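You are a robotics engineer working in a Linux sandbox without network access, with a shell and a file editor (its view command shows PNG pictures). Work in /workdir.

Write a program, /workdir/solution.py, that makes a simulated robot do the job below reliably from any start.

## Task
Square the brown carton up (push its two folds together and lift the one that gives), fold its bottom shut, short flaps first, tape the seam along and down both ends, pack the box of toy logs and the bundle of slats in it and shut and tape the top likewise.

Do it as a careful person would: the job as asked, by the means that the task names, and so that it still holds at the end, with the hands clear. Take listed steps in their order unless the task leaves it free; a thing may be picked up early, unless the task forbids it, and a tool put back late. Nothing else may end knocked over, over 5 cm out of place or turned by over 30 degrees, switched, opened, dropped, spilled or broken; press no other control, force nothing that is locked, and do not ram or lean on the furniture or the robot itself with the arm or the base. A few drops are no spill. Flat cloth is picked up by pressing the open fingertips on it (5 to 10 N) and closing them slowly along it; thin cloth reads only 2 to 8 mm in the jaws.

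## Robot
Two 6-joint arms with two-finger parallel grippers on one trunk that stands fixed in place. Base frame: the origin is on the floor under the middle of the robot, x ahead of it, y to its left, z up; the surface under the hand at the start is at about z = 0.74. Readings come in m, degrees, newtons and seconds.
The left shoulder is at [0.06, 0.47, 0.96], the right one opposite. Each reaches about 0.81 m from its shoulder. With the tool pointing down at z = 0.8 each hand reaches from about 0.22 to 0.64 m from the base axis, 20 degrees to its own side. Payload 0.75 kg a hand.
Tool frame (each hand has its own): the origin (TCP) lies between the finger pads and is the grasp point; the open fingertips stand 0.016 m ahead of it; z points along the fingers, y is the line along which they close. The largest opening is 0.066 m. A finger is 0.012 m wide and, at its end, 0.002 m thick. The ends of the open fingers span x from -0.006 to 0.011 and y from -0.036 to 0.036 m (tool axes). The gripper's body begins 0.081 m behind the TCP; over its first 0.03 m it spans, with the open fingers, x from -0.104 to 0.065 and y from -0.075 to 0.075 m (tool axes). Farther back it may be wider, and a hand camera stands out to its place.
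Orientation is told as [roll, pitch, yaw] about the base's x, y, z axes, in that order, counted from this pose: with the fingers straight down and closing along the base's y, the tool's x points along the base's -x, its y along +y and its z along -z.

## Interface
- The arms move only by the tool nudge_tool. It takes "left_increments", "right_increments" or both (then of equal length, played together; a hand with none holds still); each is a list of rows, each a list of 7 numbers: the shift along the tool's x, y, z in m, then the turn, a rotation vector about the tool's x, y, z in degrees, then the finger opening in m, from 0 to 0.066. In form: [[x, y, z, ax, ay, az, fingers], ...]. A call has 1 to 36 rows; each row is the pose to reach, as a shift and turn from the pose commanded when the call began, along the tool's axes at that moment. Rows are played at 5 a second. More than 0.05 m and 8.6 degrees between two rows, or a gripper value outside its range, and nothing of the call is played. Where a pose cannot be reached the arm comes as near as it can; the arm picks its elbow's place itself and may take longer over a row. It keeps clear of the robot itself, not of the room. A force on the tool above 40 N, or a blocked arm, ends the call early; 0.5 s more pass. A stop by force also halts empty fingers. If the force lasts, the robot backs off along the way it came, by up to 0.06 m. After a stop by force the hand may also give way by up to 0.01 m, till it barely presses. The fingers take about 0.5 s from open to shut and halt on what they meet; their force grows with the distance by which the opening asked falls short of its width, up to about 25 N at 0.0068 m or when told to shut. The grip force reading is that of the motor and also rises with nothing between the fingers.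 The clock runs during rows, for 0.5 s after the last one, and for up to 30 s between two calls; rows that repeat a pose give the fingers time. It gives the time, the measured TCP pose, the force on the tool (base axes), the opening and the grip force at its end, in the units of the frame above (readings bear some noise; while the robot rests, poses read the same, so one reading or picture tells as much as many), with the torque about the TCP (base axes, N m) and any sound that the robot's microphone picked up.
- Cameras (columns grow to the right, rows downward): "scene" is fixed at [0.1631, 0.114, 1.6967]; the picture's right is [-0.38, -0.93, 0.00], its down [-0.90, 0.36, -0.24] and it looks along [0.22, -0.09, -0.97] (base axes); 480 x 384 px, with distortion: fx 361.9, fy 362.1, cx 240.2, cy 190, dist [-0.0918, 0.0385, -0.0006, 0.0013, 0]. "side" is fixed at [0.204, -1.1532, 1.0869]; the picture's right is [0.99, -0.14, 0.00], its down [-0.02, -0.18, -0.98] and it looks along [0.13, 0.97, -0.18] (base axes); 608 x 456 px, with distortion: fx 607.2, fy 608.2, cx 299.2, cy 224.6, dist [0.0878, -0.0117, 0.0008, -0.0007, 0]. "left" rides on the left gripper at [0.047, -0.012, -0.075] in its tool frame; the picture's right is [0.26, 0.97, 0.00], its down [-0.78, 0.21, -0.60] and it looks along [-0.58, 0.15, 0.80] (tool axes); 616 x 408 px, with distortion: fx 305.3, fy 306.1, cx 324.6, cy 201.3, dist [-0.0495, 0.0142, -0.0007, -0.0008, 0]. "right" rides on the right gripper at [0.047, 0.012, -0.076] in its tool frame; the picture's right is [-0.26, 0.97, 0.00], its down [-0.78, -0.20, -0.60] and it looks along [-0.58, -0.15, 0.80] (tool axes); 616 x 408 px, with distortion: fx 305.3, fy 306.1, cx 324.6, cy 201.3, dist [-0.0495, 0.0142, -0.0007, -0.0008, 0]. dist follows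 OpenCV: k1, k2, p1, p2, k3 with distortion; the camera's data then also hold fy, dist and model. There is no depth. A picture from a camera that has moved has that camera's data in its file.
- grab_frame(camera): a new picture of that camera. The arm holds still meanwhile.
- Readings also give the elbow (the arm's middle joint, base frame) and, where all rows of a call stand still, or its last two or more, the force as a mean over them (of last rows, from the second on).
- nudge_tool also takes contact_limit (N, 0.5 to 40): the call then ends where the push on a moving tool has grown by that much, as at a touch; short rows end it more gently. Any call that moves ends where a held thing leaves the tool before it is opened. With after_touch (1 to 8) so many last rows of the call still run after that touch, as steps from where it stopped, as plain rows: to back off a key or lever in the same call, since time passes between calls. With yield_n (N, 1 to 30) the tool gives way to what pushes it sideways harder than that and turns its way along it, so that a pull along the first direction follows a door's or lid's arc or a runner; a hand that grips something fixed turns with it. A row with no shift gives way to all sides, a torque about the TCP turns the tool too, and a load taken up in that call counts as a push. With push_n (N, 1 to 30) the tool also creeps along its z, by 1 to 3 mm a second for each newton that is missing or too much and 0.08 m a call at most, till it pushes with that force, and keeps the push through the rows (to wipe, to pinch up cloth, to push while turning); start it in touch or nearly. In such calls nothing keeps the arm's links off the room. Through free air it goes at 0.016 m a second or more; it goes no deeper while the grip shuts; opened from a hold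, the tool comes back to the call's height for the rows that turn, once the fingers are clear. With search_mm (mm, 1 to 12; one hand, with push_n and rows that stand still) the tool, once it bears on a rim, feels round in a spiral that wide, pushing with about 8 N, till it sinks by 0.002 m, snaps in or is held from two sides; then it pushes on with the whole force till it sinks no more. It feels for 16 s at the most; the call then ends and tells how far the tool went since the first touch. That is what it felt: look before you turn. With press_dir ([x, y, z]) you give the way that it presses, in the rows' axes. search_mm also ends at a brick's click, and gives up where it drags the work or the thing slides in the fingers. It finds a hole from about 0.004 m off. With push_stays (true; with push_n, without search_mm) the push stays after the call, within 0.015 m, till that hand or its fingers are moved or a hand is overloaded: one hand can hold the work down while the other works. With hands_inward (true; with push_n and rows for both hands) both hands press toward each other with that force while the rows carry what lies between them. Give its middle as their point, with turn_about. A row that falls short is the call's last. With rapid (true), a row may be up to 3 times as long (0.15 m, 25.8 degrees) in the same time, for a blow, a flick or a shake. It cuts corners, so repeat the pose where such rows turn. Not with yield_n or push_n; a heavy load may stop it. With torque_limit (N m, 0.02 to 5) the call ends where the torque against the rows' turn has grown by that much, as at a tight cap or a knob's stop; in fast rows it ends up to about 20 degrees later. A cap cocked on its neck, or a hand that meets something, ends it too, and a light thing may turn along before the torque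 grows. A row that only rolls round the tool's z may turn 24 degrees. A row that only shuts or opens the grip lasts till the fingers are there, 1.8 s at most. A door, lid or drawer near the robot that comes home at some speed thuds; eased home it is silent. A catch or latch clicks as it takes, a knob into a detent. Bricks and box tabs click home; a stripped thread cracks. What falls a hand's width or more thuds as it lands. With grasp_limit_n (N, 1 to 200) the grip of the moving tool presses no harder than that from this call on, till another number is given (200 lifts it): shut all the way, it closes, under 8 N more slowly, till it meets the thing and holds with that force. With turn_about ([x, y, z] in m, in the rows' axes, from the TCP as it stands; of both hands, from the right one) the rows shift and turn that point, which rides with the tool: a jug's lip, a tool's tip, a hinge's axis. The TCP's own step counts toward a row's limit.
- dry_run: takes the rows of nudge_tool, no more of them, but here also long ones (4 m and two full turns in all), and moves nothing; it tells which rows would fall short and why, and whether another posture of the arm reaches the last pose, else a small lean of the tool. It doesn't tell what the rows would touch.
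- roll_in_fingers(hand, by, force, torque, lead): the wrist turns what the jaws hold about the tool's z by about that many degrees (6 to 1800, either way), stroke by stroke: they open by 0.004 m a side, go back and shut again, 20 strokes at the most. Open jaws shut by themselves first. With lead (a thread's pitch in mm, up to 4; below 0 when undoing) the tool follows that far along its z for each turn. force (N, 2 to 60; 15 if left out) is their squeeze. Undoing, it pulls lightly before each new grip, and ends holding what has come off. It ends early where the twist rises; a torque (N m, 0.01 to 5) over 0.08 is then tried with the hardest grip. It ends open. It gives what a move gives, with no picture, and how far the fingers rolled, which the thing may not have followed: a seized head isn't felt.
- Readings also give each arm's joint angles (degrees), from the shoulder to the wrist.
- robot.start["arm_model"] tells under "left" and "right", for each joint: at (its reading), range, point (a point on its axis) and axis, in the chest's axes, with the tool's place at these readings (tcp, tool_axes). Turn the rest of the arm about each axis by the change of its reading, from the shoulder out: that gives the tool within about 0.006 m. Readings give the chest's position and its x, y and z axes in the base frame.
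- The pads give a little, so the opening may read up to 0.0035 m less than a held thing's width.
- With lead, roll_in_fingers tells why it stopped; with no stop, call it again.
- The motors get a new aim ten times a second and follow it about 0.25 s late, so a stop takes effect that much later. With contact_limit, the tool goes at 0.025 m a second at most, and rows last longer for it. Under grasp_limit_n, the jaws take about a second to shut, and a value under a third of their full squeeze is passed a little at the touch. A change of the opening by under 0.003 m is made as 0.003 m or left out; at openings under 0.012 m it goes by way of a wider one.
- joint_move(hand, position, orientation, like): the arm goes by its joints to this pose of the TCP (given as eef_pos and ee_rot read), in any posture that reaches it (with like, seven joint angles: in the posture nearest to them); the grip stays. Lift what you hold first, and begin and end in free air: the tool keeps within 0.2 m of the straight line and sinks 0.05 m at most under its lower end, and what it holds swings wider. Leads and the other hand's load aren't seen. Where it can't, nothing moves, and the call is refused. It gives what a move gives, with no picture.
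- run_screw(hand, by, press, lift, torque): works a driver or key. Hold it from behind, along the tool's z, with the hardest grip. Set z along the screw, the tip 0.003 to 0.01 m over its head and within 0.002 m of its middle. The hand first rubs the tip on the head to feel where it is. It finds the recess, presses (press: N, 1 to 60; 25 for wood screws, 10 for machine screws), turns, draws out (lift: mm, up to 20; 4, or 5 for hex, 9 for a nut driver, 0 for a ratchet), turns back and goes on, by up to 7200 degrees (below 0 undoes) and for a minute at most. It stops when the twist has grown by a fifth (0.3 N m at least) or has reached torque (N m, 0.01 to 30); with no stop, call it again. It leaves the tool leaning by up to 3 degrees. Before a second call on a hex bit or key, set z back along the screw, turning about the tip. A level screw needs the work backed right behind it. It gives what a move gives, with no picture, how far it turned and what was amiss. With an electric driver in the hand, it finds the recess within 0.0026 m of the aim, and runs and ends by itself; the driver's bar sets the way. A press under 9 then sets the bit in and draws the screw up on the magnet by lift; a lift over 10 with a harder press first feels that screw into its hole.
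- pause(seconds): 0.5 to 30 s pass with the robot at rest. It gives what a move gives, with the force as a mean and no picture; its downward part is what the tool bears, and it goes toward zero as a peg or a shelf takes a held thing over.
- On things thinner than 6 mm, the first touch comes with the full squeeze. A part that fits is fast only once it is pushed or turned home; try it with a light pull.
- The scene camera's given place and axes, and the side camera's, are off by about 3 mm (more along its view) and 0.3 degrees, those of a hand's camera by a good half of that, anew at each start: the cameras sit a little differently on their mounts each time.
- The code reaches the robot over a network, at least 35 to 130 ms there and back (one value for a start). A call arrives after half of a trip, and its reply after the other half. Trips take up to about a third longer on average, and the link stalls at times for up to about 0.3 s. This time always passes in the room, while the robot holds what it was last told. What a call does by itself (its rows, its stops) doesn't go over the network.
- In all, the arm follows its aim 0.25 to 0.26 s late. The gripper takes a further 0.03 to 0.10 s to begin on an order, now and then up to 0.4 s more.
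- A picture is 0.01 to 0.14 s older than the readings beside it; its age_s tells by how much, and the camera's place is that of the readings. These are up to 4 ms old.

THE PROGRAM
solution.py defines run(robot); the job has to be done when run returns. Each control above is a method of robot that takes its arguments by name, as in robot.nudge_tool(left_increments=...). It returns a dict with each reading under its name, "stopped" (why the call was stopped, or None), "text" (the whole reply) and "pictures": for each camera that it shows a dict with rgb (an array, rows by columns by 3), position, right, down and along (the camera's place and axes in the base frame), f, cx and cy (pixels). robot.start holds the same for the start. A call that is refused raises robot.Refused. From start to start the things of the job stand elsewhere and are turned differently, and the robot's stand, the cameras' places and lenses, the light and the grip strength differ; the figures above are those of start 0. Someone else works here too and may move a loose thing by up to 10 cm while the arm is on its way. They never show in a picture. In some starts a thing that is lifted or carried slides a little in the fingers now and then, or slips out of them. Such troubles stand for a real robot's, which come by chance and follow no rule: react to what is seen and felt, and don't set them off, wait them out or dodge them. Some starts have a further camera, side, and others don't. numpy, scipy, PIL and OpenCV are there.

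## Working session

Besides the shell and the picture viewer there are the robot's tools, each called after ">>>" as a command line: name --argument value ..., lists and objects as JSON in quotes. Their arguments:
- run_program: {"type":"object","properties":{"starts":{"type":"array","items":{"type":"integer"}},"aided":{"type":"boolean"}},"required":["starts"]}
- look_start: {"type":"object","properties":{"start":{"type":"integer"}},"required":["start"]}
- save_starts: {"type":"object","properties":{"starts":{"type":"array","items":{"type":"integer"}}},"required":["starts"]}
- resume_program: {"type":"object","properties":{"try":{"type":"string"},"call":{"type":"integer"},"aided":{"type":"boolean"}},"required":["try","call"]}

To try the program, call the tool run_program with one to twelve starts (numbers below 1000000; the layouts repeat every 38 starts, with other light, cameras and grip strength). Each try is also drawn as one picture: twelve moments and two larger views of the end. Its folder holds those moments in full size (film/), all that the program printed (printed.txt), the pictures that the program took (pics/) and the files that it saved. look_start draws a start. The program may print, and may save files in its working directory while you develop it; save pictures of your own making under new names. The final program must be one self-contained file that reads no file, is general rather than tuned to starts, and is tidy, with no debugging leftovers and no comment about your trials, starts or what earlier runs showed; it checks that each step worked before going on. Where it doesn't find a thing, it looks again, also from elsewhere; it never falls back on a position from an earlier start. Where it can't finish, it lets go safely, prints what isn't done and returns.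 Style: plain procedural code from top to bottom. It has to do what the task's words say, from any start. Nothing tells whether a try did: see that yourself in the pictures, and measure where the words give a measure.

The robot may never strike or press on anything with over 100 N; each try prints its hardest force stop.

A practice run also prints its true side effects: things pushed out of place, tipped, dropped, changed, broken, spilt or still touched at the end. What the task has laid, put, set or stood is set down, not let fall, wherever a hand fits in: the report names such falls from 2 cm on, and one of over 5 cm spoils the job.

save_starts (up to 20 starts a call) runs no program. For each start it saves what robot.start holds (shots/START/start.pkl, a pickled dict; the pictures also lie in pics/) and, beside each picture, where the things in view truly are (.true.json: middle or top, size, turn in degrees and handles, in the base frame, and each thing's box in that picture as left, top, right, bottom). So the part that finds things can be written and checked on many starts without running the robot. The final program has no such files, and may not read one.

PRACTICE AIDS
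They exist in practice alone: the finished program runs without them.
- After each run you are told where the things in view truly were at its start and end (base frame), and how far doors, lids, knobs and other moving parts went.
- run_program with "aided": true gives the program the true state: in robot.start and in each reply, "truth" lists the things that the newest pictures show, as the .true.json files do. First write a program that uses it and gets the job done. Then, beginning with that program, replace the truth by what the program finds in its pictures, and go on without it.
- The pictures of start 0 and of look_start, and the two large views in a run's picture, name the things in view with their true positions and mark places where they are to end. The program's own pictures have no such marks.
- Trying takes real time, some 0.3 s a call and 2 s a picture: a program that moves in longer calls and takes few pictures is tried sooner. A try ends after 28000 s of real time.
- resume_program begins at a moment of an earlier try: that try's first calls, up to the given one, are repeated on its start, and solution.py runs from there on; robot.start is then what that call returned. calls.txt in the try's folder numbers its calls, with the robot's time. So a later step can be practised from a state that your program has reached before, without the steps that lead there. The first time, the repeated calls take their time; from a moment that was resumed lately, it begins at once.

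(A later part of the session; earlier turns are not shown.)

```bash
cd /workdir; wc src/*.py; cat src/core.py
```

```text
   335   1948  14417 src/core.py
   296   1691  12238 src/core_h1.py
   335   1936  14326 src/core_k1.py
   252   1407  10221 src/core_old.py
   181    854   9522 src/dev.py
   131    667   6846 src/dev_h1.py
   142    717   7381 src/dev_i1.py
   133    635   7046 src/dev_old.py
   254   1775  13205 src/find.py
   157   1091   8223 src/find_i1.py
   247   1709  12757 src/find_k1.py
   621   3984  30060 src/job.py
   274   1867  13502 src/job_h1.py
   440   2820  21316 src/job_i1.py
   582   3707  28161 src/job_j1.py
   621   3987  30089 src/job_k1.py
   153    896   7734 src/see.py
   164    991   7934 src/see_old.py
  5318  32682 254978 total
from collections import namedtuple

import cv2
import numpy as np
from scipy.optimize import minimize
from scipy.spatial.transform import Rotation as Rot

HANDS = ("left", "right")
CAMERAS = ("scene", *HANDS)
SIDE = {"left": -1, "right": 1}
X, Y, UP = np.eye(3)
TOOL_DOWN = np.diag([-1.0, 1.0, -1.0])
TOOL_IN_WRIST = np.array([[0.0, 0.0, 1.0], [0.0, 1.0, 0.0], [-1.0, 0.0, 0.0]])
UPPER_ARM, UPPER_BEND, FOREARM, HAND = 0.3059, 11.23, 0.3, 0.1997
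JOINT_LOW = np.array([-175, -104, 13, -173, -103, -173])
JOINT_HIGH = np.array([175, 69, 176, 173, 124, 173])
NEUTRAL = (10.0, -5.0, 95.0, 0.0, 80.0, 0.0)
OPEN = 0.066
HAND_POINTS = np.array([(x, y, z) for xs, ys, zs in (((0.002,), (-0.036, 0.036), (0.016, -0.02, -0.05)),
                                                     ((0.064,), (-0.03, 0, 0.03), (-0.06,)),
                                                     ((-0.03, 0.03), (-0.075, -0.025, 0.025, 0.075), (-0.081, -0.14)),
                                                     ((-0.104, -0.07, 0.065), (-0.025, 0.025), (-0.078, -0.115)),
                                                     ((-0.035, 0.035), (-0.035, 0.035), (-0.2,)))
                        for x in xs for y in ys for z in zs])
SLACK = np.array([0.17, 0.3, 0.48, 0.15, 0.27, 0.2])
SAG = np.array([[0, 0, 0], [1.055, 0.754, 0.181], [0, 0.401, 0.035], [0, 0, 0.545], [0, 0, 0.29], [0, 0, 0]])
LOAD_SAG = np.array([0, 1.15, 0.5, 3.5, 2.3, 3.0])
SOFTNESS = np.array([0.26, 0.3, 0.18, 0.7, 0.2, 3.0])
DECK = (np.array([0, 0, 0.655]), np.eye(3), np.array([0.384, 1.3, 0.4]))
S = {}


class Unfinished(Exception):
    pass


def unit(v):
    return np.asarray(v, float) / np.linalg.norm(v)


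def turn(axis, degrees):
    return cv2.Rodrigues(unit(axis) * np.radians(degrees))[0]


def level(heading):
    return np.array([np.cos(np.radians(heading)), np.sin(np.radians(heading)), 0.0])


def heading_of(v):
    return float(np.degrees(np.arctan2(v[1], v[0])))


def wrap(angle, period=360):
    return (angle + period / 2) % period - period / 2


def aim(heading, dip, roll=0.0):
    """Tool axes with the fingers pointing along heading, dip degrees below the horizon."""
    return turn(UP, heading) @ turn(Y, dip - 90) @ TOOL_DOWN @ turn(UP, roll)


def shoulder(h):
    return np.array([0.06, -0.47 * SIDE[h], 0.96])


def links(h, q):
    """The axes of the six joints, the directions of upper arm, forearm and hand, and the tool's axes."""
    s = SIDE[h]
    waist = turn(UP, s * q[0])
    fore = waist @ turn(Y, q[1] + q[2] - 90) @ turn(X, s * q[3])
    hand = fore @ turn(Y, q[4]) @ turn(X, s * q[5])
    joints = np.array([s * UP, waist[:, 1], waist[:, 1], s * fore[:, 0], fore[:, 1], s * hand[:, 0]])
    return joints, np.array([waist @ turn(Y, q[1] + UPPER_BEND) @ UP, fore[:, 0], hand[:, 0]]), hand @ TOOL_IN_WRIST


def forward(h, q):
    _, limbs, axes = links(h, q)
    return shoulder(h) + np.array([UPPER_ARM, FOREARM, HAND]) @ limbs, axes


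def sag(h, q):
    """By how many degrees each joint gives under the weight of the arm and of what the hand carries."""
    joints, limbs, axes = links(h, q)
    levers = SAG @ limbs
    if S["load"][h] is not None:
        from_wrist = HAND * limbs[2] + axes @ S["load"][h]
        from_elbow = from_wrist + FOREARM * limbs[1]
        from_shoulder = from_elbow + UPPER_ARM * limbs[0]
        levers += LOAD_SAG[:, None] * np.array([from_shoulder] * 2 + [from_elbow] + [from_wrist] * 3)
    return np.sum(joints * np.cross(UP, levers), axis=1)


def strain(h, q, push):
    """By how many degrees each joint has to be led on for the tool to push with the given force."""
    joints, limbs, _ = links(h, q)
    levers = np.cumsum((np.array([[UPPER_ARM], [FOREARM], [HAND]]) * limbs)[::-1], axis=0)[[2, 2, 1, 0, 0, 0]]
    return SOFTNESS * np.sum(joints * np.cross(levers, push), axis=1)


def inverse(h, p, axes, near):
    """Joint angles for a tool pose, nearest to the given ones; None if the arm is too short."""
    s = SIDE[h]
    w = p - HAND * axes[:, 2] - shoulder(h)
    d = np.linalg.norm(w)
    if d >= UPPER_ARM + FOREARM:
        return None
    lift = np.degrees(np.arcsin(w[2] / d) + np.arccos((UPPER_ARM ** 2 + d * d - FOREARM ** 2) / (2 * UPPER_ARM * d)))
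    bend = np.degrees(np.arccos((UPPER_ARM ** 2 + FOREARM ** 2 - d * d) / (2 * UPPER_ARM * FOREARM)))
    arm = [s * heading_of(w), 90 - lift - UPPER_BEND, 180 - bend + UPPER_BEND]
    m = (turn(UP, s * arm[0]) @ turn(Y, arm[1] + arm[2] - 90)).T @ axes @ TOOL_IN_WRIST.T
    a, b, c = np.degrees([np.arctan2(m[1, 0], -m[2, 0]), np.arccos(np.clip(m[0, 0], -1, 1)), np.arctan2(m[0, 1], m[0, 2])])
    ways = [np.array(arm + [s * a, b, s * c]), np.array(arm + [s * a + 180, -b, s * c + 180])]
    ways = sorted((near + wrap(q - near) for q in ways), key=lambda q: np.abs(q - near).sum())
    return ways[0] if within(h, ways[0]) or abs(near[4]) > 20 else wrap(ways[1])


def note(reply):
    """Keeps a reply's readings, with the tool poses corrected by the joints' offsets."""
    for h in HANDS:
        if h + "_eef_pos" in reply:
            axes = Rot.from_euler("xyz", reply[h + "_ee_rot"], degrees=True).as_matrix() @ TOOL_DOWN
            S["read"][h] = (np.array(reply[h + "_eef_pos"]), axes)
            S["joints"][h] = np.delete(reply[h + "_joint angles"], 2)
            S["at"][h] = true_pose(h, S["read"][h], S["joints"][h], S["offset"][h])
            S["force"][h] = np.array(reply[h + "_ft_force"])
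            S["width"][h] = reply[h + "_gripper_width"]
    S["heard"] += reply.get("heard", "")
    S["views"] = None
    return reply


def true_pose(h, read, joints, offset):
    (p0, r0), (p1, r1) = forward(h, joints), forward(h, joints + offset)
    return read[0] + p1 - p0, r1 @ r0.T @ read[1]


def begin(robot):
    S.update(robot=robot, read={}, at={}, joints={}, force={}, width={}, heard="", things=dict(deck=DECK), places={}, cast={},
             packed=[], way_back=None, mount={camera: np.zeros(6) for camera in CAMERAS},
             offset={h: np.zeros(6) for h in HANDS}, lead={h: np.zeros(6) for h in HANDS},
             grip={h: OPEN for h in HANDS}, push={h: np.zeros(3) for h in HANDS}, load={h: None for h in HANDS})
    note(robot.start)
    S["sent"] = dict(S["read"])
    S["goal"] = dict(S["joints"])
    S["cmd"] = dict(S["at"])


def set_offsets(h, offset):
    S["goal"][h] = S["goal"][h] + offset - S["offset"][h]
    S["offset"][h] = np.array(offset, float)
    S["cmd"][h] = forward(h, S["goal"][h])
    S["at"][h] = true_pose(h, S["read"][h], S["joints"][h], S["offset"][h])


def between(a, b, t):
    swing = Rot.from_matrix(a[1].T @ b[1]).as_rotvec()
    return (a[0] + (b[0] - a[0]) * t, a[1] @ Rot.from_rotvec(swing * t).as_matrix(),
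            *(u + (v - u) * t for u, v in zip(a[2:], b[2:])))


def gap(a, b):
    return np.linalg.norm(b[0] - a[0]), np.degrees(Rot.from_matrix(a[1].T @ b[1]).magnitude())


def within(h, q):
    return q is not None and np.all(JOINT_LOW < q - S["offset"][h]) and np.all(q - S["offset"][h] < JOINT_HIGH)


def plan_rows(h, poses):
    """Turns true poses into rows of (joints, lead against the joints' friction, pose to send, opening)."""
    q, lead, rows = S["goal"][h], S["lead"][h], []
    for p, axes, grip, push in poses:
        new = inverse(h, p, axes, q)
        if not within(h, new):
            raise Unfinished(f"the {h} hand can't reach {np.round(p, 3)}")
        give = sag(h, new)
        slack = SLACK + np.eye(6)[1] * 0.6 * abs(give[1])
        lead = np.clip(lead + 8 * (new - q), -slack, slack)
        q = new
        rows.append((q, lead, forward(h, q - S["offset"][h] - give + lead + strain(h, q, push)), grip, push))
    return rows


def play(rows):
    """Plays planned rows and keeps track of where the command lies afterwards."""
    for k in range(0, len(next(iter(rows.values()))), 36):
        part = {h: r[k:k + 36] for h, r in rows.items()}
        args = {}
        for h, r in part.items():
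            p0, r0 = S["sent"][h]
            args[h + "_increments"] = [
                [*map(float, r0.T @ (p - p0)), *map(float, Rot.from_matrix(r0.T @ axes).as_rotvec(degrees=True)),
                 float(np.clip(grip, 0, OPEN))] for _, _, (p, axes), grip, _ in r]
        reply = note(S["robot"].nudge_tool(**args))
        behind = max(gap(S["at"][h], forward(h, r[-1][0]))[0] for h, r in part.items())
        short = behind > 0.015 and next((f"{key}: {text}" for key, text in reply.items() if "out of reach" in key), None)
        if reply["stopped"] or short:
            for h in HANDS if reply["stopped"] else part:
                rest_at(h, S["joints"][h] + S["offset"][h])
            raise Unfinished(reply["stopped"] or short)
        for h, r in part.items():
            S["goal"][h], S["lead"][h], S["sent"][h], S["grip"][h], S["push"][h] = r[-1]
            S["cmd"][h] = forward(h, S["goal"][h])
            S["goal"][h] = inverse(h, *S["cmd"][h], S["joints"][h] + S["offset"][h])


def rest_at(h, q):
    """Notes that the command lies where it holds the arm at these true joint angles."""
    S["goal"][h], S["cmd"][h], S["sent"][h] = q, forward(h, q), forward(h, q - S["offset"][h] - sag(h, q))
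    S["lead"][h], S["push"][h] = np.zeros(6), np.zeros(3)


def move(left=None, right=None, step=0.03, swing=7.0):
    """Takes one or both hands along straight lines through (position, axes[, opening[, push]]) poses."""
    paths = {h: [p] if isinstance(p, tuple) else list(p) for h, p in zip(HANDS, (left, right)) if p is not None}
    last = {h: (*S["cmd"][h], S["grip"][h], S["push"][h]) for h in paths}
    poses = {h: [] for h in paths}
    for k in range(max(map(len, paths.values()))):
        goal = {}
        for h, path in paths.items():
            w = path[min(k, len(path) - 1)]
            w = (*w, None, np.zeros(3)) if len(w) == 2 else (*w, np.zeros(3))[:4]
            goal[h] = tuple(old if new is None else np.asarray(new, float) for old, new in zip(last[h], w))
        n = max(int(max(np.divide(gap(last[h], goal[h]), (step, swing)).max(),
                        np.linalg.norm(goal[h][3] - last[h][3]) / 8) - 1e-6) + 1 for h in paths)
        for h in paths:
            poses[h] += [between(last[h], goal[h], (i + 1) / n) for i in range(n)]
        last = goal
    rows = {h: plan_rows(h, poses[h]) for h in paths}
    for h in rows:
        sent = [S["sent"][h]] + [row[2] for row in rows[h]]
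        if step > 0.002 and any(d > 0.048 or a > 8.4 for d, a in map(gap, sent, sent[1:])):
            return move(left, right, 0.7 * step, 0.7 * swing)
    play(rows)


def follow(h, q, poses):
    """The joint angles along a path begun in posture q, or None where a joint leaves its range or has to race."""
    way, last = [q], poses[0]
    for pose in poses[1:]:
        d, a = gap(last, pose)
        n = int(max(d / 0.02, a / 6)) + 1
        for i in range(n):
            way.append(inverse(h, *between(last[:2], pose[:2], (i + 1) / n), way[-1]))
            if not within(h, way[-1]) or np.abs(way[-1] - way[-2]).max() > 45:
                return None
        last = pose
    return np.array(way)


def posture(h, poses, spare=0.5):
    """The joint angles at the first pose from which the arm gets through the others best, or None."""
    q = inverse(h, *poses[0][:2], np.zeros(6))
    options = []
    for start in [] if q is None else (q, wrap(q * [1, 1, 1, 1, -1, 1] + [0, 0, 0, 180, 0, 180])):
        way = follow(h, start, poses) if within(h, start) else None
        if way is not None:
            room = np.minimum(way - S["offset"][h] - JOINT_LOW, JOINT_HIGH - way + S["offset"][h])
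            if room.min() > spare:
                cost = np.abs(start - S["goal"][h]).max() - 8 * min(room[:, 3:].min(), 25) + 60 * (start[4] < 0)
                options.append((cost, start))
    return min(options, key=lambda option: option[0])[1] if options else None


def reaches(h, poses, spare=0.5):
    return posture(h, poses, spare) is not None


def glide(h, q):
    """Turns all joints evenly to these angles."""
    steps = int(np.abs(q - S["goal"][h]).max() / 6) + 2
    move(**{h: [forward(h, angles) for angles in np.linspace(S["goal"][h], q, steps)[1:]]}, step=0.04, swing=8)


def swing_to(h, q):
    """Takes an arm by its joints to these joint angles; tells whether the robot found a way."""
    p, axes = forward(h, q - S["offset"][h] - sag(h, q))
    try:
        reply = note(S["robot"].joint_move(
            hand=h, position=p.tolist(), like=np.insert(q, 2, 0).tolist(),
            orientation=Rot.from_matrix(axes @ TOOL_DOWN).as_euler("xyz", degrees=True).tolist()))
    except S["robot"].Refused:
        return False
    if reply["stopped"]:
        for hand in HANDS:
            rest_at(hand, S["joints"][hand] + S["offset"][hand])
        raise Unfinished(reply["stopped"])
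    rest_at(h, q)
    return True


def jump(h, *poses):
    """Takes a hand through free air to the first pose, in a posture that suits the ones to follow."""
    q = posture(h, poses)
    if q is None:
        raise Unfinished(f"the {h} hand can't reach {np.round(poses[0][0], 3)} and go on from there")
    way = follow(h, S["goal"][h], [S["cmd"][h], poses[0]])
    if way is not None and np.abs(way[-1] - q).max() < 1 and np.abs(np.diff(way, axis=0)).max() < 20:
        move(**{h: poses[0]}, step=0.04, swing=8)
    elif swing_to(h, q) or swing_to(h, np.array(NEUTRAL)) and swing_to(h, q):
        move(**{h: poses[0]})
    else:
        raise Unfinished(f"the {h} arm finds no way to {np.round(poses[0][0], 3)}")


def hand_points(poses):
    return np.concatenate([pose[0] + HAND_POINTS @ pose[1].T for pose in poses])


def clearance(points, without=None):
    """How near the points come to the things that have been seen."""
    return min((np.abs((points - centre) @ axes) - size / 2).max(axis=1).min()
               for name, (centre, axes, size) in S["things"].items() if name != without)


def at(point, axes, part, *opening):
    """The tool pose that brings a part of the hand, given in the tool's axes, to a point."""
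    return (point - axes @ part, axes, *opening)


def where(h, part):
    return S["at"][h][0] + S["at"][h][1] @ part


def shifted(pose, by):
    return (pose[0] + by, *pose[1:])


def pressing(pose, newtons):
    return (*pose[:3], -UP * newtons)


def both(path, **options):
    """Moves both hands along the path that a function gives for each."""
    move(**{h: path(h) for h in HANDS}, **options)
```

```bash
cd /workdir; cat src/job.py | head -520
```

```text
TIP_FRONT, TIP_END, TIP_BACK = (np.array([x, 0, 0.016]) for x in (-0.003, 0.0045, 0.008))
ROLLER = np.array([0.2325, -0.0345, 0])
GUN_WIDTH = 0.022
GUN_MIDDLE = np.array([0.094, 0.018, 0])
GUN_GRIP = (np.array([0.036, 0, -0.011]), aim(0, 55, 180))
GUN_HANGING = (GUN_GRIP[0], turn(Y, -13.5) @ GUN_GRIP[1])
GUN_UPRIGHT = np.array([[0, 0, 1.0], [0, 1, 0], [-1, 0, 0]])
GUN_ALOFT = (0, -8, 85, 0, 70)
FOOT_SLIDE = ([20, 75], [0, 45])
TAPING_PLACES = ((np.array([0.362, -0.138, TABLE]), 134), (np.array([0.395, -0.145, TABLE]), 134))
PACKING_PLACES = ((np.array([0.367, -0.09, TABLE]), 116), (np.array([0.4, -0.08, TABLE]), 114))


def spot(box, along, across=0, height=0):
    """A point given in mm to the left of, behind and above the reference point of a carton (point, heading)."""
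    return box[0] + (level(box[1]) * along + level(box[1] - 90) * across + UP * height) / 1000


def inward(h, box):
    return box[1] + 90 - 90 * SIDE[h]


def from_end(h, box, along, across, height, opening=66, dip=45, part=TIP_BACK):
    """A hand that comes from its own end of the carton, its fingertips that many mm from the middle."""
    return at(spot(box, -SIDE[h] * along, across, height), aim(inward(h, box), dip), part, opening / 1000)


def raised(box, z):
    return np.array([box[0][0], box[0][1], z]), box[1]


def partway(a, b, t):
    return a[0] + (b[0] - a[0]) * t, a[1] + (b[1] - a[1]) * t


def apart(a, b, distance, angle):
    return np.linalg.norm((a[0] - b[0])[:2]) > distance or abs(wrap(a[1] - b[1], 180)) > angle


def get_ready(path):
    """Takes both hands to the start of their paths and makes sure that the carton is still where it was."""
    for h in HANDS:
        jump(h, *path(h))
    box = S["carton"]
    *point, heading = locate([look(camera) for camera in CAMERAS], box.parts, box[1] + np.arange(-30, 31, 10), box)
    if apart((np.array([*point, TABLE]), heading), box, 0.014, 7):
        raise Unfinished("the carton has been moved")


def folding_pose(h, flat, wall, squeeze=0, press=0, gap=0):
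    """Where a hand has its fold when the short walls have risen to the given angle.

    The left hand backs its fold near the table. The right fingertips sit in the notch of theirs and press along the
    wall, which keeps the carton's foot from sliding."""
    cos, sin, _ = level(wall)
    slide = np.interp(wall, *FOOT_SLIDE)
    if h == "left":
        dip = np.interp(wall, [10, 60, 90], [72, 66, 52])
        along, height = 103 + 4 * sin - slide, np.interp(wall, [10, 60, 90], [4, 6, 36])
    else:
        dip = np.interp(wall, [2, 20, 90, 138], [78, 70, 70, 80])
        along, height = 103 + 140 * cos + 3 * sin + slide, 140 * sin + np.interp(wall, [12, 45], [4, 2])
    inwards = SIDE[h] * level(flat[1])
    return (*from_end(h, flat, along + gap, 0, height, 55, dip, TIP_FRONT),
            squeeze * inwards + (h == "right") * press * (cos * inwards - sin * UP))


def squaring_path(h, flat, start=2):
    walls = [wall for wall in (20, 60, 90, 138)[:4 - (h == "left")] if wall > start]
    path = [folding_pose(h, flat, start, gap=12), *(folding_pose(h, flat, wall) for wall in walls)]
    return [shifted(path[0], UP * 0.1), *path]


def can_square(flat, spare):
    """Whether both arms get through squaring up and standing up a carton that lies there."""
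    standing = standing_paths((spot(flat, -52), flat[1] + 2))
    return all(clearance(hand_points(squaring_path(h, flat))) > 0.002 * spare
               and reaches(h, squaring_path(h, flat), 1 + spare) and reaches(h, standing[h], 1 + spare) for h in HANDS)


def dragging_pose(h, flat, height, newtons=0):
    return pressing(at(spot(flat, -70 - SIDE[h] * 100, 0, height), aim(SIDE[h] * 70, 60), TIP_END, 0.0), newtons)


def better_place(flat):
    """The nearest free place where the flat carton can be worked on."""
    shifts = (0, -0.02, 0.02, -0.04, 0.04, -0.07, 0.07, -0.11, 0.11)
    options = [(np.hypot(dx, dy) + 0.001 * abs(by), (spot(flat, -70) + [dx, dy, 0] + 0.07 * level(flat[1] + by), flat[1] + by))
               for dx in shifts for dy in shifts for by in np.array([0, 0.5, 1]) * (92 - flat[1])]
    for _, goal in sorted(options, key=lambda option: option[0]):
        outline = np.array([spot(goal, along, across, 5) for along in range(-245, 106, 25) for across in range(-115, 116, 23)])
        if goal[0][0] > S["work"][0][0] and clearance(outline) > 0 and can_square(goal, 4):
            return goal
    raise Unfinished("there is no room to square the carton up")


def drag_flat(flat, goal):
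    pose = dragging_pose
    get_ready(lambda h: [pose(h, flat, 120), pose(h, flat, 12), pose(h, goal, 12)])
    both(lambda h: pose(h, flat, 30), step=0.02)
    both(lambda h: pose(h, flat, 12, 6), step=0.006)
    both(lambda h: [pose(h, partway(flat, goal, t), 12, 6) for t in (0.25, 0.5, 0.75, 1)], step=0.008)
    both(lambda h: pose(h, goal, 120), step=0.02)


def open_tube(tube):
    """Pushes the two folds together, lifts the right one and bends the creases over until they stay square."""
    def fold(*states):
        both(lambda h: [shifted(folding_pose(h, flat, *state), UP * rise[h]) for state in states], step=0.005)
        return np.linalg.norm(where("left", TIP_FRONT) - where("right", TIP_FRONT))
    start = 2 if tube.wall < 12 else tube.wall
    flat, rise = (spot(tube, np.interp(start, *FOOT_SLIDE)), tube[1]), dict(left=0, right=0)
    get_ready(lambda h: squaring_path(h, flat, start))
    both(lambda h: shifted(folding_pose(h, flat, start, gap=12), UP * 0.02))
    if start < 12:
        # Only a push level with the creases opens them, so the fingertips first feel where the table is.
        both(lambda h: from_end(h, flat, 115 + 140 * (h == "right"), 0, -1, 55, 69, TIP_FRONT), step=0.006)
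        rise = {h: np.clip(where(h, TIP_BACK)[2] - TABLE, -0.004, 0.006) for h in HANDS}
        for change in (0, 0.002, -0.004):
            rise["right"] += change
            span = fold((2, 0, 0, 12), (2, 0, 0, 6), (2,), (2, 12))
            if any(fold((20, squeeze)) < span - 0.0028 for squeeze in (16, 22)):
                break
            fold((2, 10), (2, 0, 0, 12))
        else:
            raise Unfinished("the folds of the carton don't give")
    else:
        fold((start, 0, 0, 12), (start,), (start, 12 if start < 20 else 4))
    fold(*(state for state in ((20, 15), (30, 10), (45, 5, 4), (60, 3, 8), (75, 2, 12), (90, 2, 12)) if state[0] > start))
    move(left=from_end("left", flat, 145, 0, 170, 66, 45), step=0.02)
    move(right=[folding_pose("right", flat, wall, 0, 12) for wall in (100, 110, 120, 130, 138)], step=0.005)
    move(right=[shifted(folding_pose("right", flat, wall, gap=gap), UP * 0.004)
                for wall, gap in ((138, 0), (125, 4), (110, 8), (90, 12), (75, 15))], step=0.008)
    move(right=shifted(folding_pose("right", flat, 75, gap=30), UP * 0.06), step=0.02)


def clamp_pose(h, box, spin, dip, gap):
    """The shut left hand is a pivot on its end wall; the open right hand is spun about the carton's long axis."""
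    if h == "left":
        axes = aim(min(box[1] - 180, -80), np.interp(box[0][2] - TABLE, [0.06, 0.11], [38, 30]), 45)
        return at(spot(box, 112 + gap), axes, TIP_END, 0.0)
    axes = turn(level(box[1]), spin) @ aim(inward(h, box), dip)
    return at(spot(box, -109 - gap - 5.5 * abs(np.sin(np.radians(dip)))), axes, TIP_END, OPEN)


def carrying_paths(start, goal, spins, dips, lift, swerve=0, squeeze=12):
    """For each hand: down beside the carton, onto its end wall, up, round and down to the goal, and away."""
    paths = {}
    for h in HANDS:
        before, after = clamp_pose(h, start, spins[0], dips[0], 25), clamp_pose(h, goal, spins[1], dips[1], 25)
        paths[h] = [shifted(before, UP * 0.14), before, clamp_pose(h, start, spins[0], dips[0], -squeeze)]
        for t in np.linspace(0, 1, 13):
            point, heading = partway(start, goal, t)
            box = raised((point, heading + swerve * np.sin(np.pi * t)), lift)
            paths[h].append(clamp_pose(h, box, np.interp(t, [0, 1], spins), np.interp(t, [0, 1], dips), -squeeze))
        paths[h] += [clamp_pose(h, goal, spins[1], dips[1], -squeeze), after,
                     shifted(clamp_pose(h, goal, spins[1], dips[1], 25), UP * 0.2)]
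    return paths


def carry(paths):
    """Clamps the carton between its end walls, takes it along the paths and sets it down."""
    get_ready(paths.get)
    both(lambda h: paths[h][1], step=0.02)
    both(lambda h: paths[h][2], step=0.005)
    both(lambda h: paths[h][3:-3], step=0.012, swing=5)
    both(lambda h: paths[h][-3:-1], step=0.006)
    both(lambda h: paths[h][-1], step=0.025)


def standing_paths(tube):
    point, heading = S["work"]
    goal = (spot((point + X * 0.006, heading), 0, 15, 114), heading - 6)
    return carrying_paths(raised(tube, TABLE + 0.089), goal, (30, 120), (32, -38), TABLE + 0.18, -5)


def square_up():
    """Opens the flat carton into a square tube and stands that on end, bottom up."""
    if find_carton(survey(), INVERTED):
        return True
    tube = seek_carton()
    for name in PARTS:
        note_thing(name, seek(name, find_thing, name))
    if tube.wall > 70:
        carry(standing_paths((spot(tube, -75 / np.tan(np.radians(tube.wall))), tube[1])))
    elif tube.wall > 12 or can_square(tube, 0):
        open_tube(tube)
    else:
        drag_flat(tube, better_place(tube))


def turn_over():
    """Turns the carton onto its taped bottom."""
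    if S["turned"]:
        return bool(seek_carton(UPRIGHT))
    box = seek_carton(INVERTED)
    if apart(box, S["work"], 0.03, 10):
        return slide(box, S["work"], INVERTED)
    start, goal = raised(box, TABLE + 0.111), raised(S["packing"], TABLE + 0.054)
    carry(carrying_paths(start, goal, (182, -2), (-40, 40), TABLE + 0.195, -6))
    S["turned"] = True


def slide(box, goal, top):
    height = TABLE + (0.112 if top == INVERTED else 0.06)
    carry(carrying_paths(raised(box, height), raised(goal, height), (0, 0), (42, 42), height, squeeze=4))


def astride(h, lid, finger, along, across, height, roll, opening, newtons=0, dip=45):
    """A hand astride the long flap on its left, placed by its inner (-1) or outer (1) fingertip."""
    part = np.array([0.008 if finger < 0 else 0.002, finger * opening / 2000, 0.016])
    point = spot(lid, -SIDE[h] * along, -SIDE[h] * across, height)
    return pressing(at(point, aim(inward(h, lid), dip, roll), part, opening / 1000), newtons)


def folding_path(h, lid):
    return [from_end(h, lid, 140, 0, 105, 56, 56), from_end(h, lid, 135, 0, 50, 56), astride(h, lid, -1, 135, 34, 50, 0, 66),
            astride(h, lid, -1, 89, 32, -10, 90, 66), astride(h, lid, 1, 62, 34, 2, 90, 66, 14, 74),
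            astride(h, lid, 1, 160, 32, 100, 90, 66, 0, 60)]


def fold_short_flaps(lid, depth):
    """Pushes each short flap in with two fingertips, which also keeps the carton square."""
    def path(*rows):
        return lambda h: [pressing(from_end(h, lid, along, 0, z, 56), newtons) for along, z, newtons in rows]
    get_ready(lambda h: folding_path(h, lid))
    both(path((135, 50, 0)), step=0.02)
    both(path((107, 50, 0), (87, 42, 0), (77, 24, 1), (77, 5, 4), (82, -depth, 7)), step=0.006)
    both(path((82, 10, 0), (100, 35, 0), (135, 50, 0)), step=0.012)


def fold_long_flaps(lid):
    """One finger of each hand keeps a short flap down while the other rolls a long flap over it."""
    def path(finger, *rows):
        return lambda h: [astride(h, lid, finger, *row) for row in rows]
    both(path(-1, (135, 34, 50, 0, 66), (100, 34, 40, 0, 66), (86, 32, 24, 15, 66)), step=0.015)
    both(path(-1, (86, 32, 5, 25, 66, 2), (89, 32, -10, 30, 66, 10), (89, 32, -10, 40, 66, 20)), step=0.006)
    both(path(-1, (89, 32, -8, 55, 66, 22), (89, 32, -7, 65, 66, 22), (89, 32, -6, 75, 62, 22), (89, 32, -6, 90, 52, 22)),
         step=0.003, swing=3)
    for h in HANDS[::-1]:
        move(**{h: path(1, (54, 33, 29, 90, 54, 9, 56), (57, 34, 28, 90, 60, 6, 65), (62, 35, 24, 90, 66, 6, 72))(h)},
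             step=0.004, swing=3)
        move(**{h: astride(h, lid, 1, 62, 34, 2, 90, 66, 14, 74)}, step=0.005)
    move(left=[astride("left", lid, 1, 62, 36, 45, 90, 66, 0, 74), astride("left", lid, 1, 70, 36, 75, 90, 66, 0, 65),
               from_end("left", lid, 70, 12, 75, dip=50), from_end("left", lid, 60, 12, 50, dip=50)], step=0.015)
    move(left=[from_end("left", lid, 58, 10, 25, dip=50), pressing(from_end("left", lid, 58, 3, 2, dip=50), 14)], step=0.006)
    move(right=[astride("right", lid, 1, 62, 34, 30, 90, 66, 0, 74), astride("right", lid, 1, 160, 32, 100, 90, 66, 0, 60)], step=0.015)


def hold_flaps(lid):
    """Presses long flaps that have sprung up down again, with a finger of the left hand on each."""
    path = [from_end("left", lid, along, 0, z, dip=50) for along, z in ((90, 130), (60, 60), (58, 25), (58, 2))]
    get_ready({"left": path, "right": [LOOKOUTS[0]["right"]]}.get)
    move(left=path[1], step=0.015)
    move(left=[path[2], pressing(path[3], 14)], step=0.006)


def gun_pose(lid, along, height, lean, steer=0, yaw=0, across=0):
    """The tool pose for the gun's roller at that place over the seam, its handle leaning ahead by lean degrees."""
    grip, axes = S["gun"]
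    gun = turn(UP, lid[1] + 90 + yaw) @ turn(Y, -steer) @ turn(X, lean) @ GUN_UPRIGHT
    return spot(lid, along, across, height) + gun @ (grip - ROLLER), gun @ axes


def handle_pose(gun, grip):
    return gun[0] + turn(UP, gun[1]) @ grip[0], turn(UP, gun[1]) @ grip[1]


def gun_path(gun, grip):
    """Down to the gun's handle; the hand comes in turned, since the wrist can't follow the arm's own plane here."""
    for twist in (0, -4, 4, -8, 8, -12, 12):
        for lead in (-20, 20):
            hold = handle_pose((gun[0], gun[1] + twist), grip)
            path = [shifted(handle_pose((gun[0], gun[1] + twist + lead), grip), UP * 0.18), shifted(hold, UP * 0.04), hold]
            if reaches("right", path, 4):
                return path
    raise Unfinished("the right hand can't reach the tape gun's place")


def roll_aloft(*poses):
    """Gets to the first pose by way of a posture in which the wrist is free to roll with the gun in hand."""
    q = posture("right", poses)
    if q is None:
        raise Unfinished("the right hand can't take the tape gun along its way")
    if abs(q[5] - S["goal"]["right"][5]) > 90:
        glide("right", np.array([*GUN_ALOFT, S["goal"]["right"][5]]))
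        glide("right", np.array([*GUN_ALOFT, q[5]]))
    jump("right", *poses)


def holds(h, width):
    return abs(S["width"][h] - width) < 0.005


def take_gun():
    """Picks the tape gun up by its handle; after a miss or a slip it looks again."""
    gun = S["gun_place"]
    for _ in range(5):
        path = gun_path(gun, GUN_GRIP)
        move(right=(None, None, OPEN))
        roll_aloft(*path)
        gun, expected = find_thing([look("right"), look("scene")], GUN), gun
        if gun is None:
            break
        if apart(gun, expected, 0.02, 10):
            continue
        S["gun_home"], path = S["gun_home"] or gun, gun_path(gun, GUN_GRIP)
        roll_aloft(*path)
        try:
            move(right=path[1:], step=0.014)
            move(right=[(*path[2], 0.0)] * 4)
            if holds("right", GUN_WIDTH):
                S["gun"], S["load"]["right"] = GUN_HANGING, GUN_GRIP[1].T @ (GUN_MIDDLE - GUN_GRIP[0])
                move(right=[path[1], path[0], shifted(path[0], UP * 0.1)], step=0.014)
        except Unfinished as trouble:
            print(f"Trouble with the tape gun: {trouble}")
        if holds("right", GUN_WIDTH):
            return
        S["load"]["right"] = None
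        move(right=[(None, None, OPEN)] * 3 + [shifted(S["cmd"]["right"], UP * 0.04), path[0]], step=0.014)
        swing_to("right", S["goal"]["right"])
    raise Unfinished("the tape gun can't be picked up")


def note_grip():
    """Sees from outside how the gun sits in the fingers."""
    def grip(along, aside, deep, pivot, pry):
        return GUN_HANGING[0] + [along, aside, deep], turn(Y, pivot) @ turn(UP, -pry) @ GUN_HANGING[1]

    def build(*values):
        point, axes = grip(*values)
        axes = S["at"]["right"][1] @ axes.T
        return placed([*GUN_PARTS, ("card", drum(*ROLLER[:2] * 1000, 13, (-24, 24)))], S["at"]["right"][0] - axes @ point, axes)
    if not holds("right", GUN_WIDTH):
        raise Unfinished("the tape gun is no longer held")
    S["gun"] = grip(*fit([look("scene"), look("left")], build, [(0, 0, 0, pivot, 0) for pivot in (0, -8, 8)],
                         [0.005, 0.002, 0.003, 3, 2], [0.008, 0.002, 0.003, 5, 1]))


def lay_gun_down():
    """Puts the gun back where it lay; held level, it hangs with its handle against the palm."""
    path = gun_path(S["gun_home"], (S["gun"][0], GUN_HANGING[1]))
    roll_aloft(shifted(path[0], UP * 0.1), *path)
    move(right=path[:2], step=0.016)
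    move(right=shifted(path[2], UP * 0.002), step=0.005)
    S["load"]["right"], S["gun"] = None, GUN_HANGING
    move(right=[(*path[2], OPEN)] * 3 + path[1::-1], step=0.016)
    roll_aloft(LOOKOUTS[0]["right"])


def side_hold(lid, height):
    return at(spot(lid, 35, 56, height), aim(lid[1] + 132, 50), TIP_BACK, 0.0)


def at_end(lid, end, along, height):
    """The row for the roller at the right (-1) or left (1) end wall, the gun as level as the table or the robot's deck allows."""
    z = lid[0][2] + height / 1000 - TABLE
    if end < 0:
        return -along, height, -np.interp(z, [0.054, 0.085], [56, 64]), 0, 0
    return along, height, np.interp(z, [0.054, 0.09], [71, 79]), 14, 10


def taping_path(lid):
    rows = [(-175, 60, -25), at_end(lid, -1, 145, -38), at_end(lid, -1, 104, -5), (-100, 22, -10), (100, 0, -10),
            at_end(lid, 1, 130, -8), at_end(lid, 1, 104, -38)]
    return [gun_pose(lid, *row) for row in rows]


def roll_tape(lid, *rows, step=0.005):
    """Takes the gun through rows as for gun_pose; tells in mm how far along and how high its roller has got."""
    S["heard"] = ""
    move(right=[gun_pose(lid, *row) for row in rows], step=step, swing=3)
    if S["width"]["right"] < GUN_WIDTH - 0.005:
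        raise Unfinished("the tape gun is no longer held")
    point = where("right", S["gun"][1].T @ (ROLLER - S["gun"][0])) - lid[0]
    return 1000 * point @ level(lid[1]), 1000 * point[2]


def tape_end(lid, end, heights):
    """Presses the tape onto an end wall at these heights, each time till it takes or the handle pries the fingers apart."""
    wall = 126
    for height in heights:
        roll_tape(lid, at_end(lid, end, wall + 2, height))
        width = S["width"]["right"]
        for along in np.arange(wall - 5, 92, -2.5):
            wall = end * roll_tape(lid, at_end(lid, end, along, height))[0]
            if "rip" in S["heard"] or wall - along > 11.5 or S["width"]["right"] > width + 0.0005:
                break
        roll_tape(lid, at_end(lid, end, wall + 2, height))
    return wall


def tape_seam(lid):
    """Lays tape up the right end, along the seam and down the left end, and cuts it there."""
    roll_aloft(*taping_path(lid))
    note_grip()
    roll_tape(lid, (-160, 10, -40), at_end(lid, -1, 145, -38), step=0.015)
    wall = tape_end(lid, -1, (-37, -21, -2))
    roll_tape(lid, (-wall - 2, 20, -55), (-112, 24, -30))
    for along in (-101, -94, -87, -80):
        if roll_tape(lid, (along - 8, 24, -10), (along, 20, -10), (along, -1, -10, 0, 0, -3))[1] > 6:
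            break
    else:
        raise Unfinished("the roller finds no hold on the flaps")
    for along in (-70, -5):
        if roll_tape(lid, (along, -2, -10, 0, 0, -5))[0] < along - 12:
            raise Unfinished("the roller has got stuck")
    move(left=[from_end("left", lid, 60, 0, 30), from_end("left", lid, 80, 30, 40, 0), side_hold(lid, 40)], step=0.012, swing=5)
    move(left=side_hold(lid, -20), step=0.006)
    roll_tape(lid, (97, -2, -10, 0, 0, -6))
    roll_tape(lid, (108, 16, -5), (126, 12, 5), (130, 0, 30), at_end(lid, 1, 130, -8))
    wall = tape_end(lid, 1, (-5, -21, -35))
    roll_tape(lid, (wall, -38, 45), (wall - 8, -41, 28))
    roll_tape(lid, (135, -38, 22), (140, 50, 15), step=0.01)
    move(right=[gun_pose(lid, 60, 80, 0), gun_pose(lid, -170, 90, -20)], step=0.025)
    note_grip()
    move(left=[side_hold(lid, 40), from_end("left", lid, 170, 0, 120, 66, 50)], step=0.02)


def is_taped(lid, depth):
    """Whether tape runs along the whole seam and that many mm down both ends, as seen from close by."""
    views = list(survey())
    for h in HANDS:
        poses = (from_end(h, lid, along, 0, 10, 66, dip) for along, dip in ((215, 62), (200, 72), (185, 80), (175, 62), (165, 45)))
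        path = next((path for path in ([shifted(pose, UP * 0.08), pose] for pose in poses) if reaches(h, path, 2)), None)
        if path is None:
            return False
        jump(h, *path)
        move(**{h: path[1]})
        views.append(look(h))
        move(**{h: path[0]})
        if tape_contrast(views[-1], lid, [(-110 * SIDE[h], -down) for down in range(8, depth, 6)]).min() < 0.2:
            return False
    seam = [(along, 2) for along in range(-99, 100, 9)]
    return np.sum(np.abs([tape_contrast(view, lid, seam) for view in views]).max(axis=0) < 0.15) < 2


def close_side(top):
    """Folds the upper flaps shut, the short ones first, and tapes their seam."""
    box = seek_carton(top)
    lid = raised(box, TABLE + top / 1000)
    if box.flaps.min() > 70 and is_taped(lid, 33 if S["strips"].count(top) < 3 else 15):
        return True
    if apart(box, S["work"], 0.018, 8) or not all(reaches("right", path, 3) for path in (taping_path(lid), folding_path("right", lid))):
        return slide(box, S["work"], top)
    note_thing(GUN, find_thing(survey(), GUN) or S["gun_place"])
    if box.flaps[:2].min() < 30:
        fold_short_flaps(lid, 12 if top == INVERTED else 3)
        fold_long_flaps(lid)
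    else:
        hold_flaps(lid)
    jump("right", LOOKOUTS[0]["right"])
    box = find_carton([look("scene"), look("right")], top)
    if box is None or box.flaps[:2].min() < 70:
        raise Unfinished("the long flaps aren't down")
    take_gun()
    tape_seam(raised(box, lid[0][2] + 0.002))
    S["strips"].append(top)
    lay_gun_down()


def splay_flaps():
    """Bends the two long flaps outwards, so that a hand fits between them."""
    def pose(h, angle, radius=56, newtons=0):
        sin, cos = np.sin(np.radians(angle)), np.cos(np.radians(angle))
        return (*from_end(h, lid, 0, -SIDE[h] * (72 + radius * sin - 5 * cos), radius * cos + 4 * sin, 0, 56, TIP_END),
                -SIDE[h] * newtons * level(lid[1] - 90))
    box = seek_carton(UPRIGHT)
    if box.flaps[:2].max() < -8:
        return True
    if apart(box, S["packing"], 0.03, 12):
        return slide(box, S["packing"], UPRIGHT)
    lid = raised(box, TABLE + UPRIGHT / 1000)
    get_ready(lambda h: [from_end(h, lid, 150, -SIDE[h] * 50, 150, 0, 56), pose(h, -20, 110), pose(h, 45)])
    both(lambda h: [from_end(h, lid, 0, -SIDE[h] * 50, z, 0, 56, TIP_END) for z in (110, 54)], step=0.015)
    both(lambda h: [pose(h, 0), *(pose(h, angle, 56, 4) for angle in (15, 30, 47))], step=0.005)
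    both(lambda h: [pose(h, angle) for angle in (25, -5)], step=0.01)
    both(lambda h: [from_end(h, lid, along, -SIDE[h] * 60, z, 0, 56, TIP_END) for along, z in ((0, 110), (190, 160))], step=0.02)


def picking_path(name, thing, way_in):
    """The left hand's poses above one of the goods, in front of it and on it, or None where it can't get there."""
    options = []
    for heading in (thing[1], thing[1] + 180):
        hold = at(raised(thing, TABLE + SIZES[name][2] - 0.014)[0] + level(heading) * 0.004, aim(heading, 59), TIP_END)
        above = shifted(hold, UP * 0.18 - 0.05 * unit(hold[0] - shoulder("left")))
        path = [above, shifted(hold, -0.11 * hold[1][:, 2]), hold, shifted(hold, UP * 0.05), above]
        room = clearance(hand_points(path), name)
        if room > 0 and reaches("left", path + way_in):
            options.append((gap(hold, way_in[-1])[1] - 4000 * min(room, 0.02), path))
    return min(options, key=lambda option: option[0])[1] if options else None


def drag_goods(name, thing, way_in):
    """Draws one of the goods over the table with a fingertip, to where the left hand can take it."""
    def pose(point, height, newtons=0):
        return pressing(at(point + UP * height, aim(heading_of(point - shoulder("left")) - 18, 47), TIP_END, 0.0), newtons)

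    def merit(goal):
        outline = np.array([spot(goal, along * SIZES[name][0], 0, -10) for along in range(-500, 501, 100)])
        free = clearance(outline, name) > SIZES[name][1] / 2 + 0.005
        return 2 * free + (picking_path(name, goal, way_in) is not None) - np.linalg.norm(goal[0] - top[0])
    top = raised(thing, TABLE + SIZES[name][2])
    goals = [(np.array([x, y, top[0][2]]), thing[1]) for x in (0.36, 0.41, 0.46, 0.51) for y in (0.13, 0.17)]
    way = max((goal for goal in goals if apart(goal, top, 0.03, 90)), key=merit)[0] - top[0]
    start = top[0] - 0.007 * unit(way)
    end = start + unit(way) * min(np.linalg.norm(way), 0.12)
    above = pose(start - 0.05 * unit(start - shoulder("left")), 0.16)
    jump("left", above, pose(start, 0), pose(end, 0))
    move(left=pose(start, 0.02), step=0.02)
    move(left=[pose(start, 0, 5), pose(end, 0, 5)], step=0.006)
    move(left=pose(end, 0.2), step=0.02)


def pack(name, floor):
    """Takes one of the goods from the table and sets it down in the carton, on what lies there that many mm high."""
    box = seek_carton(UPRIGHT)
    if seen_inside(survey(), box, name):
```

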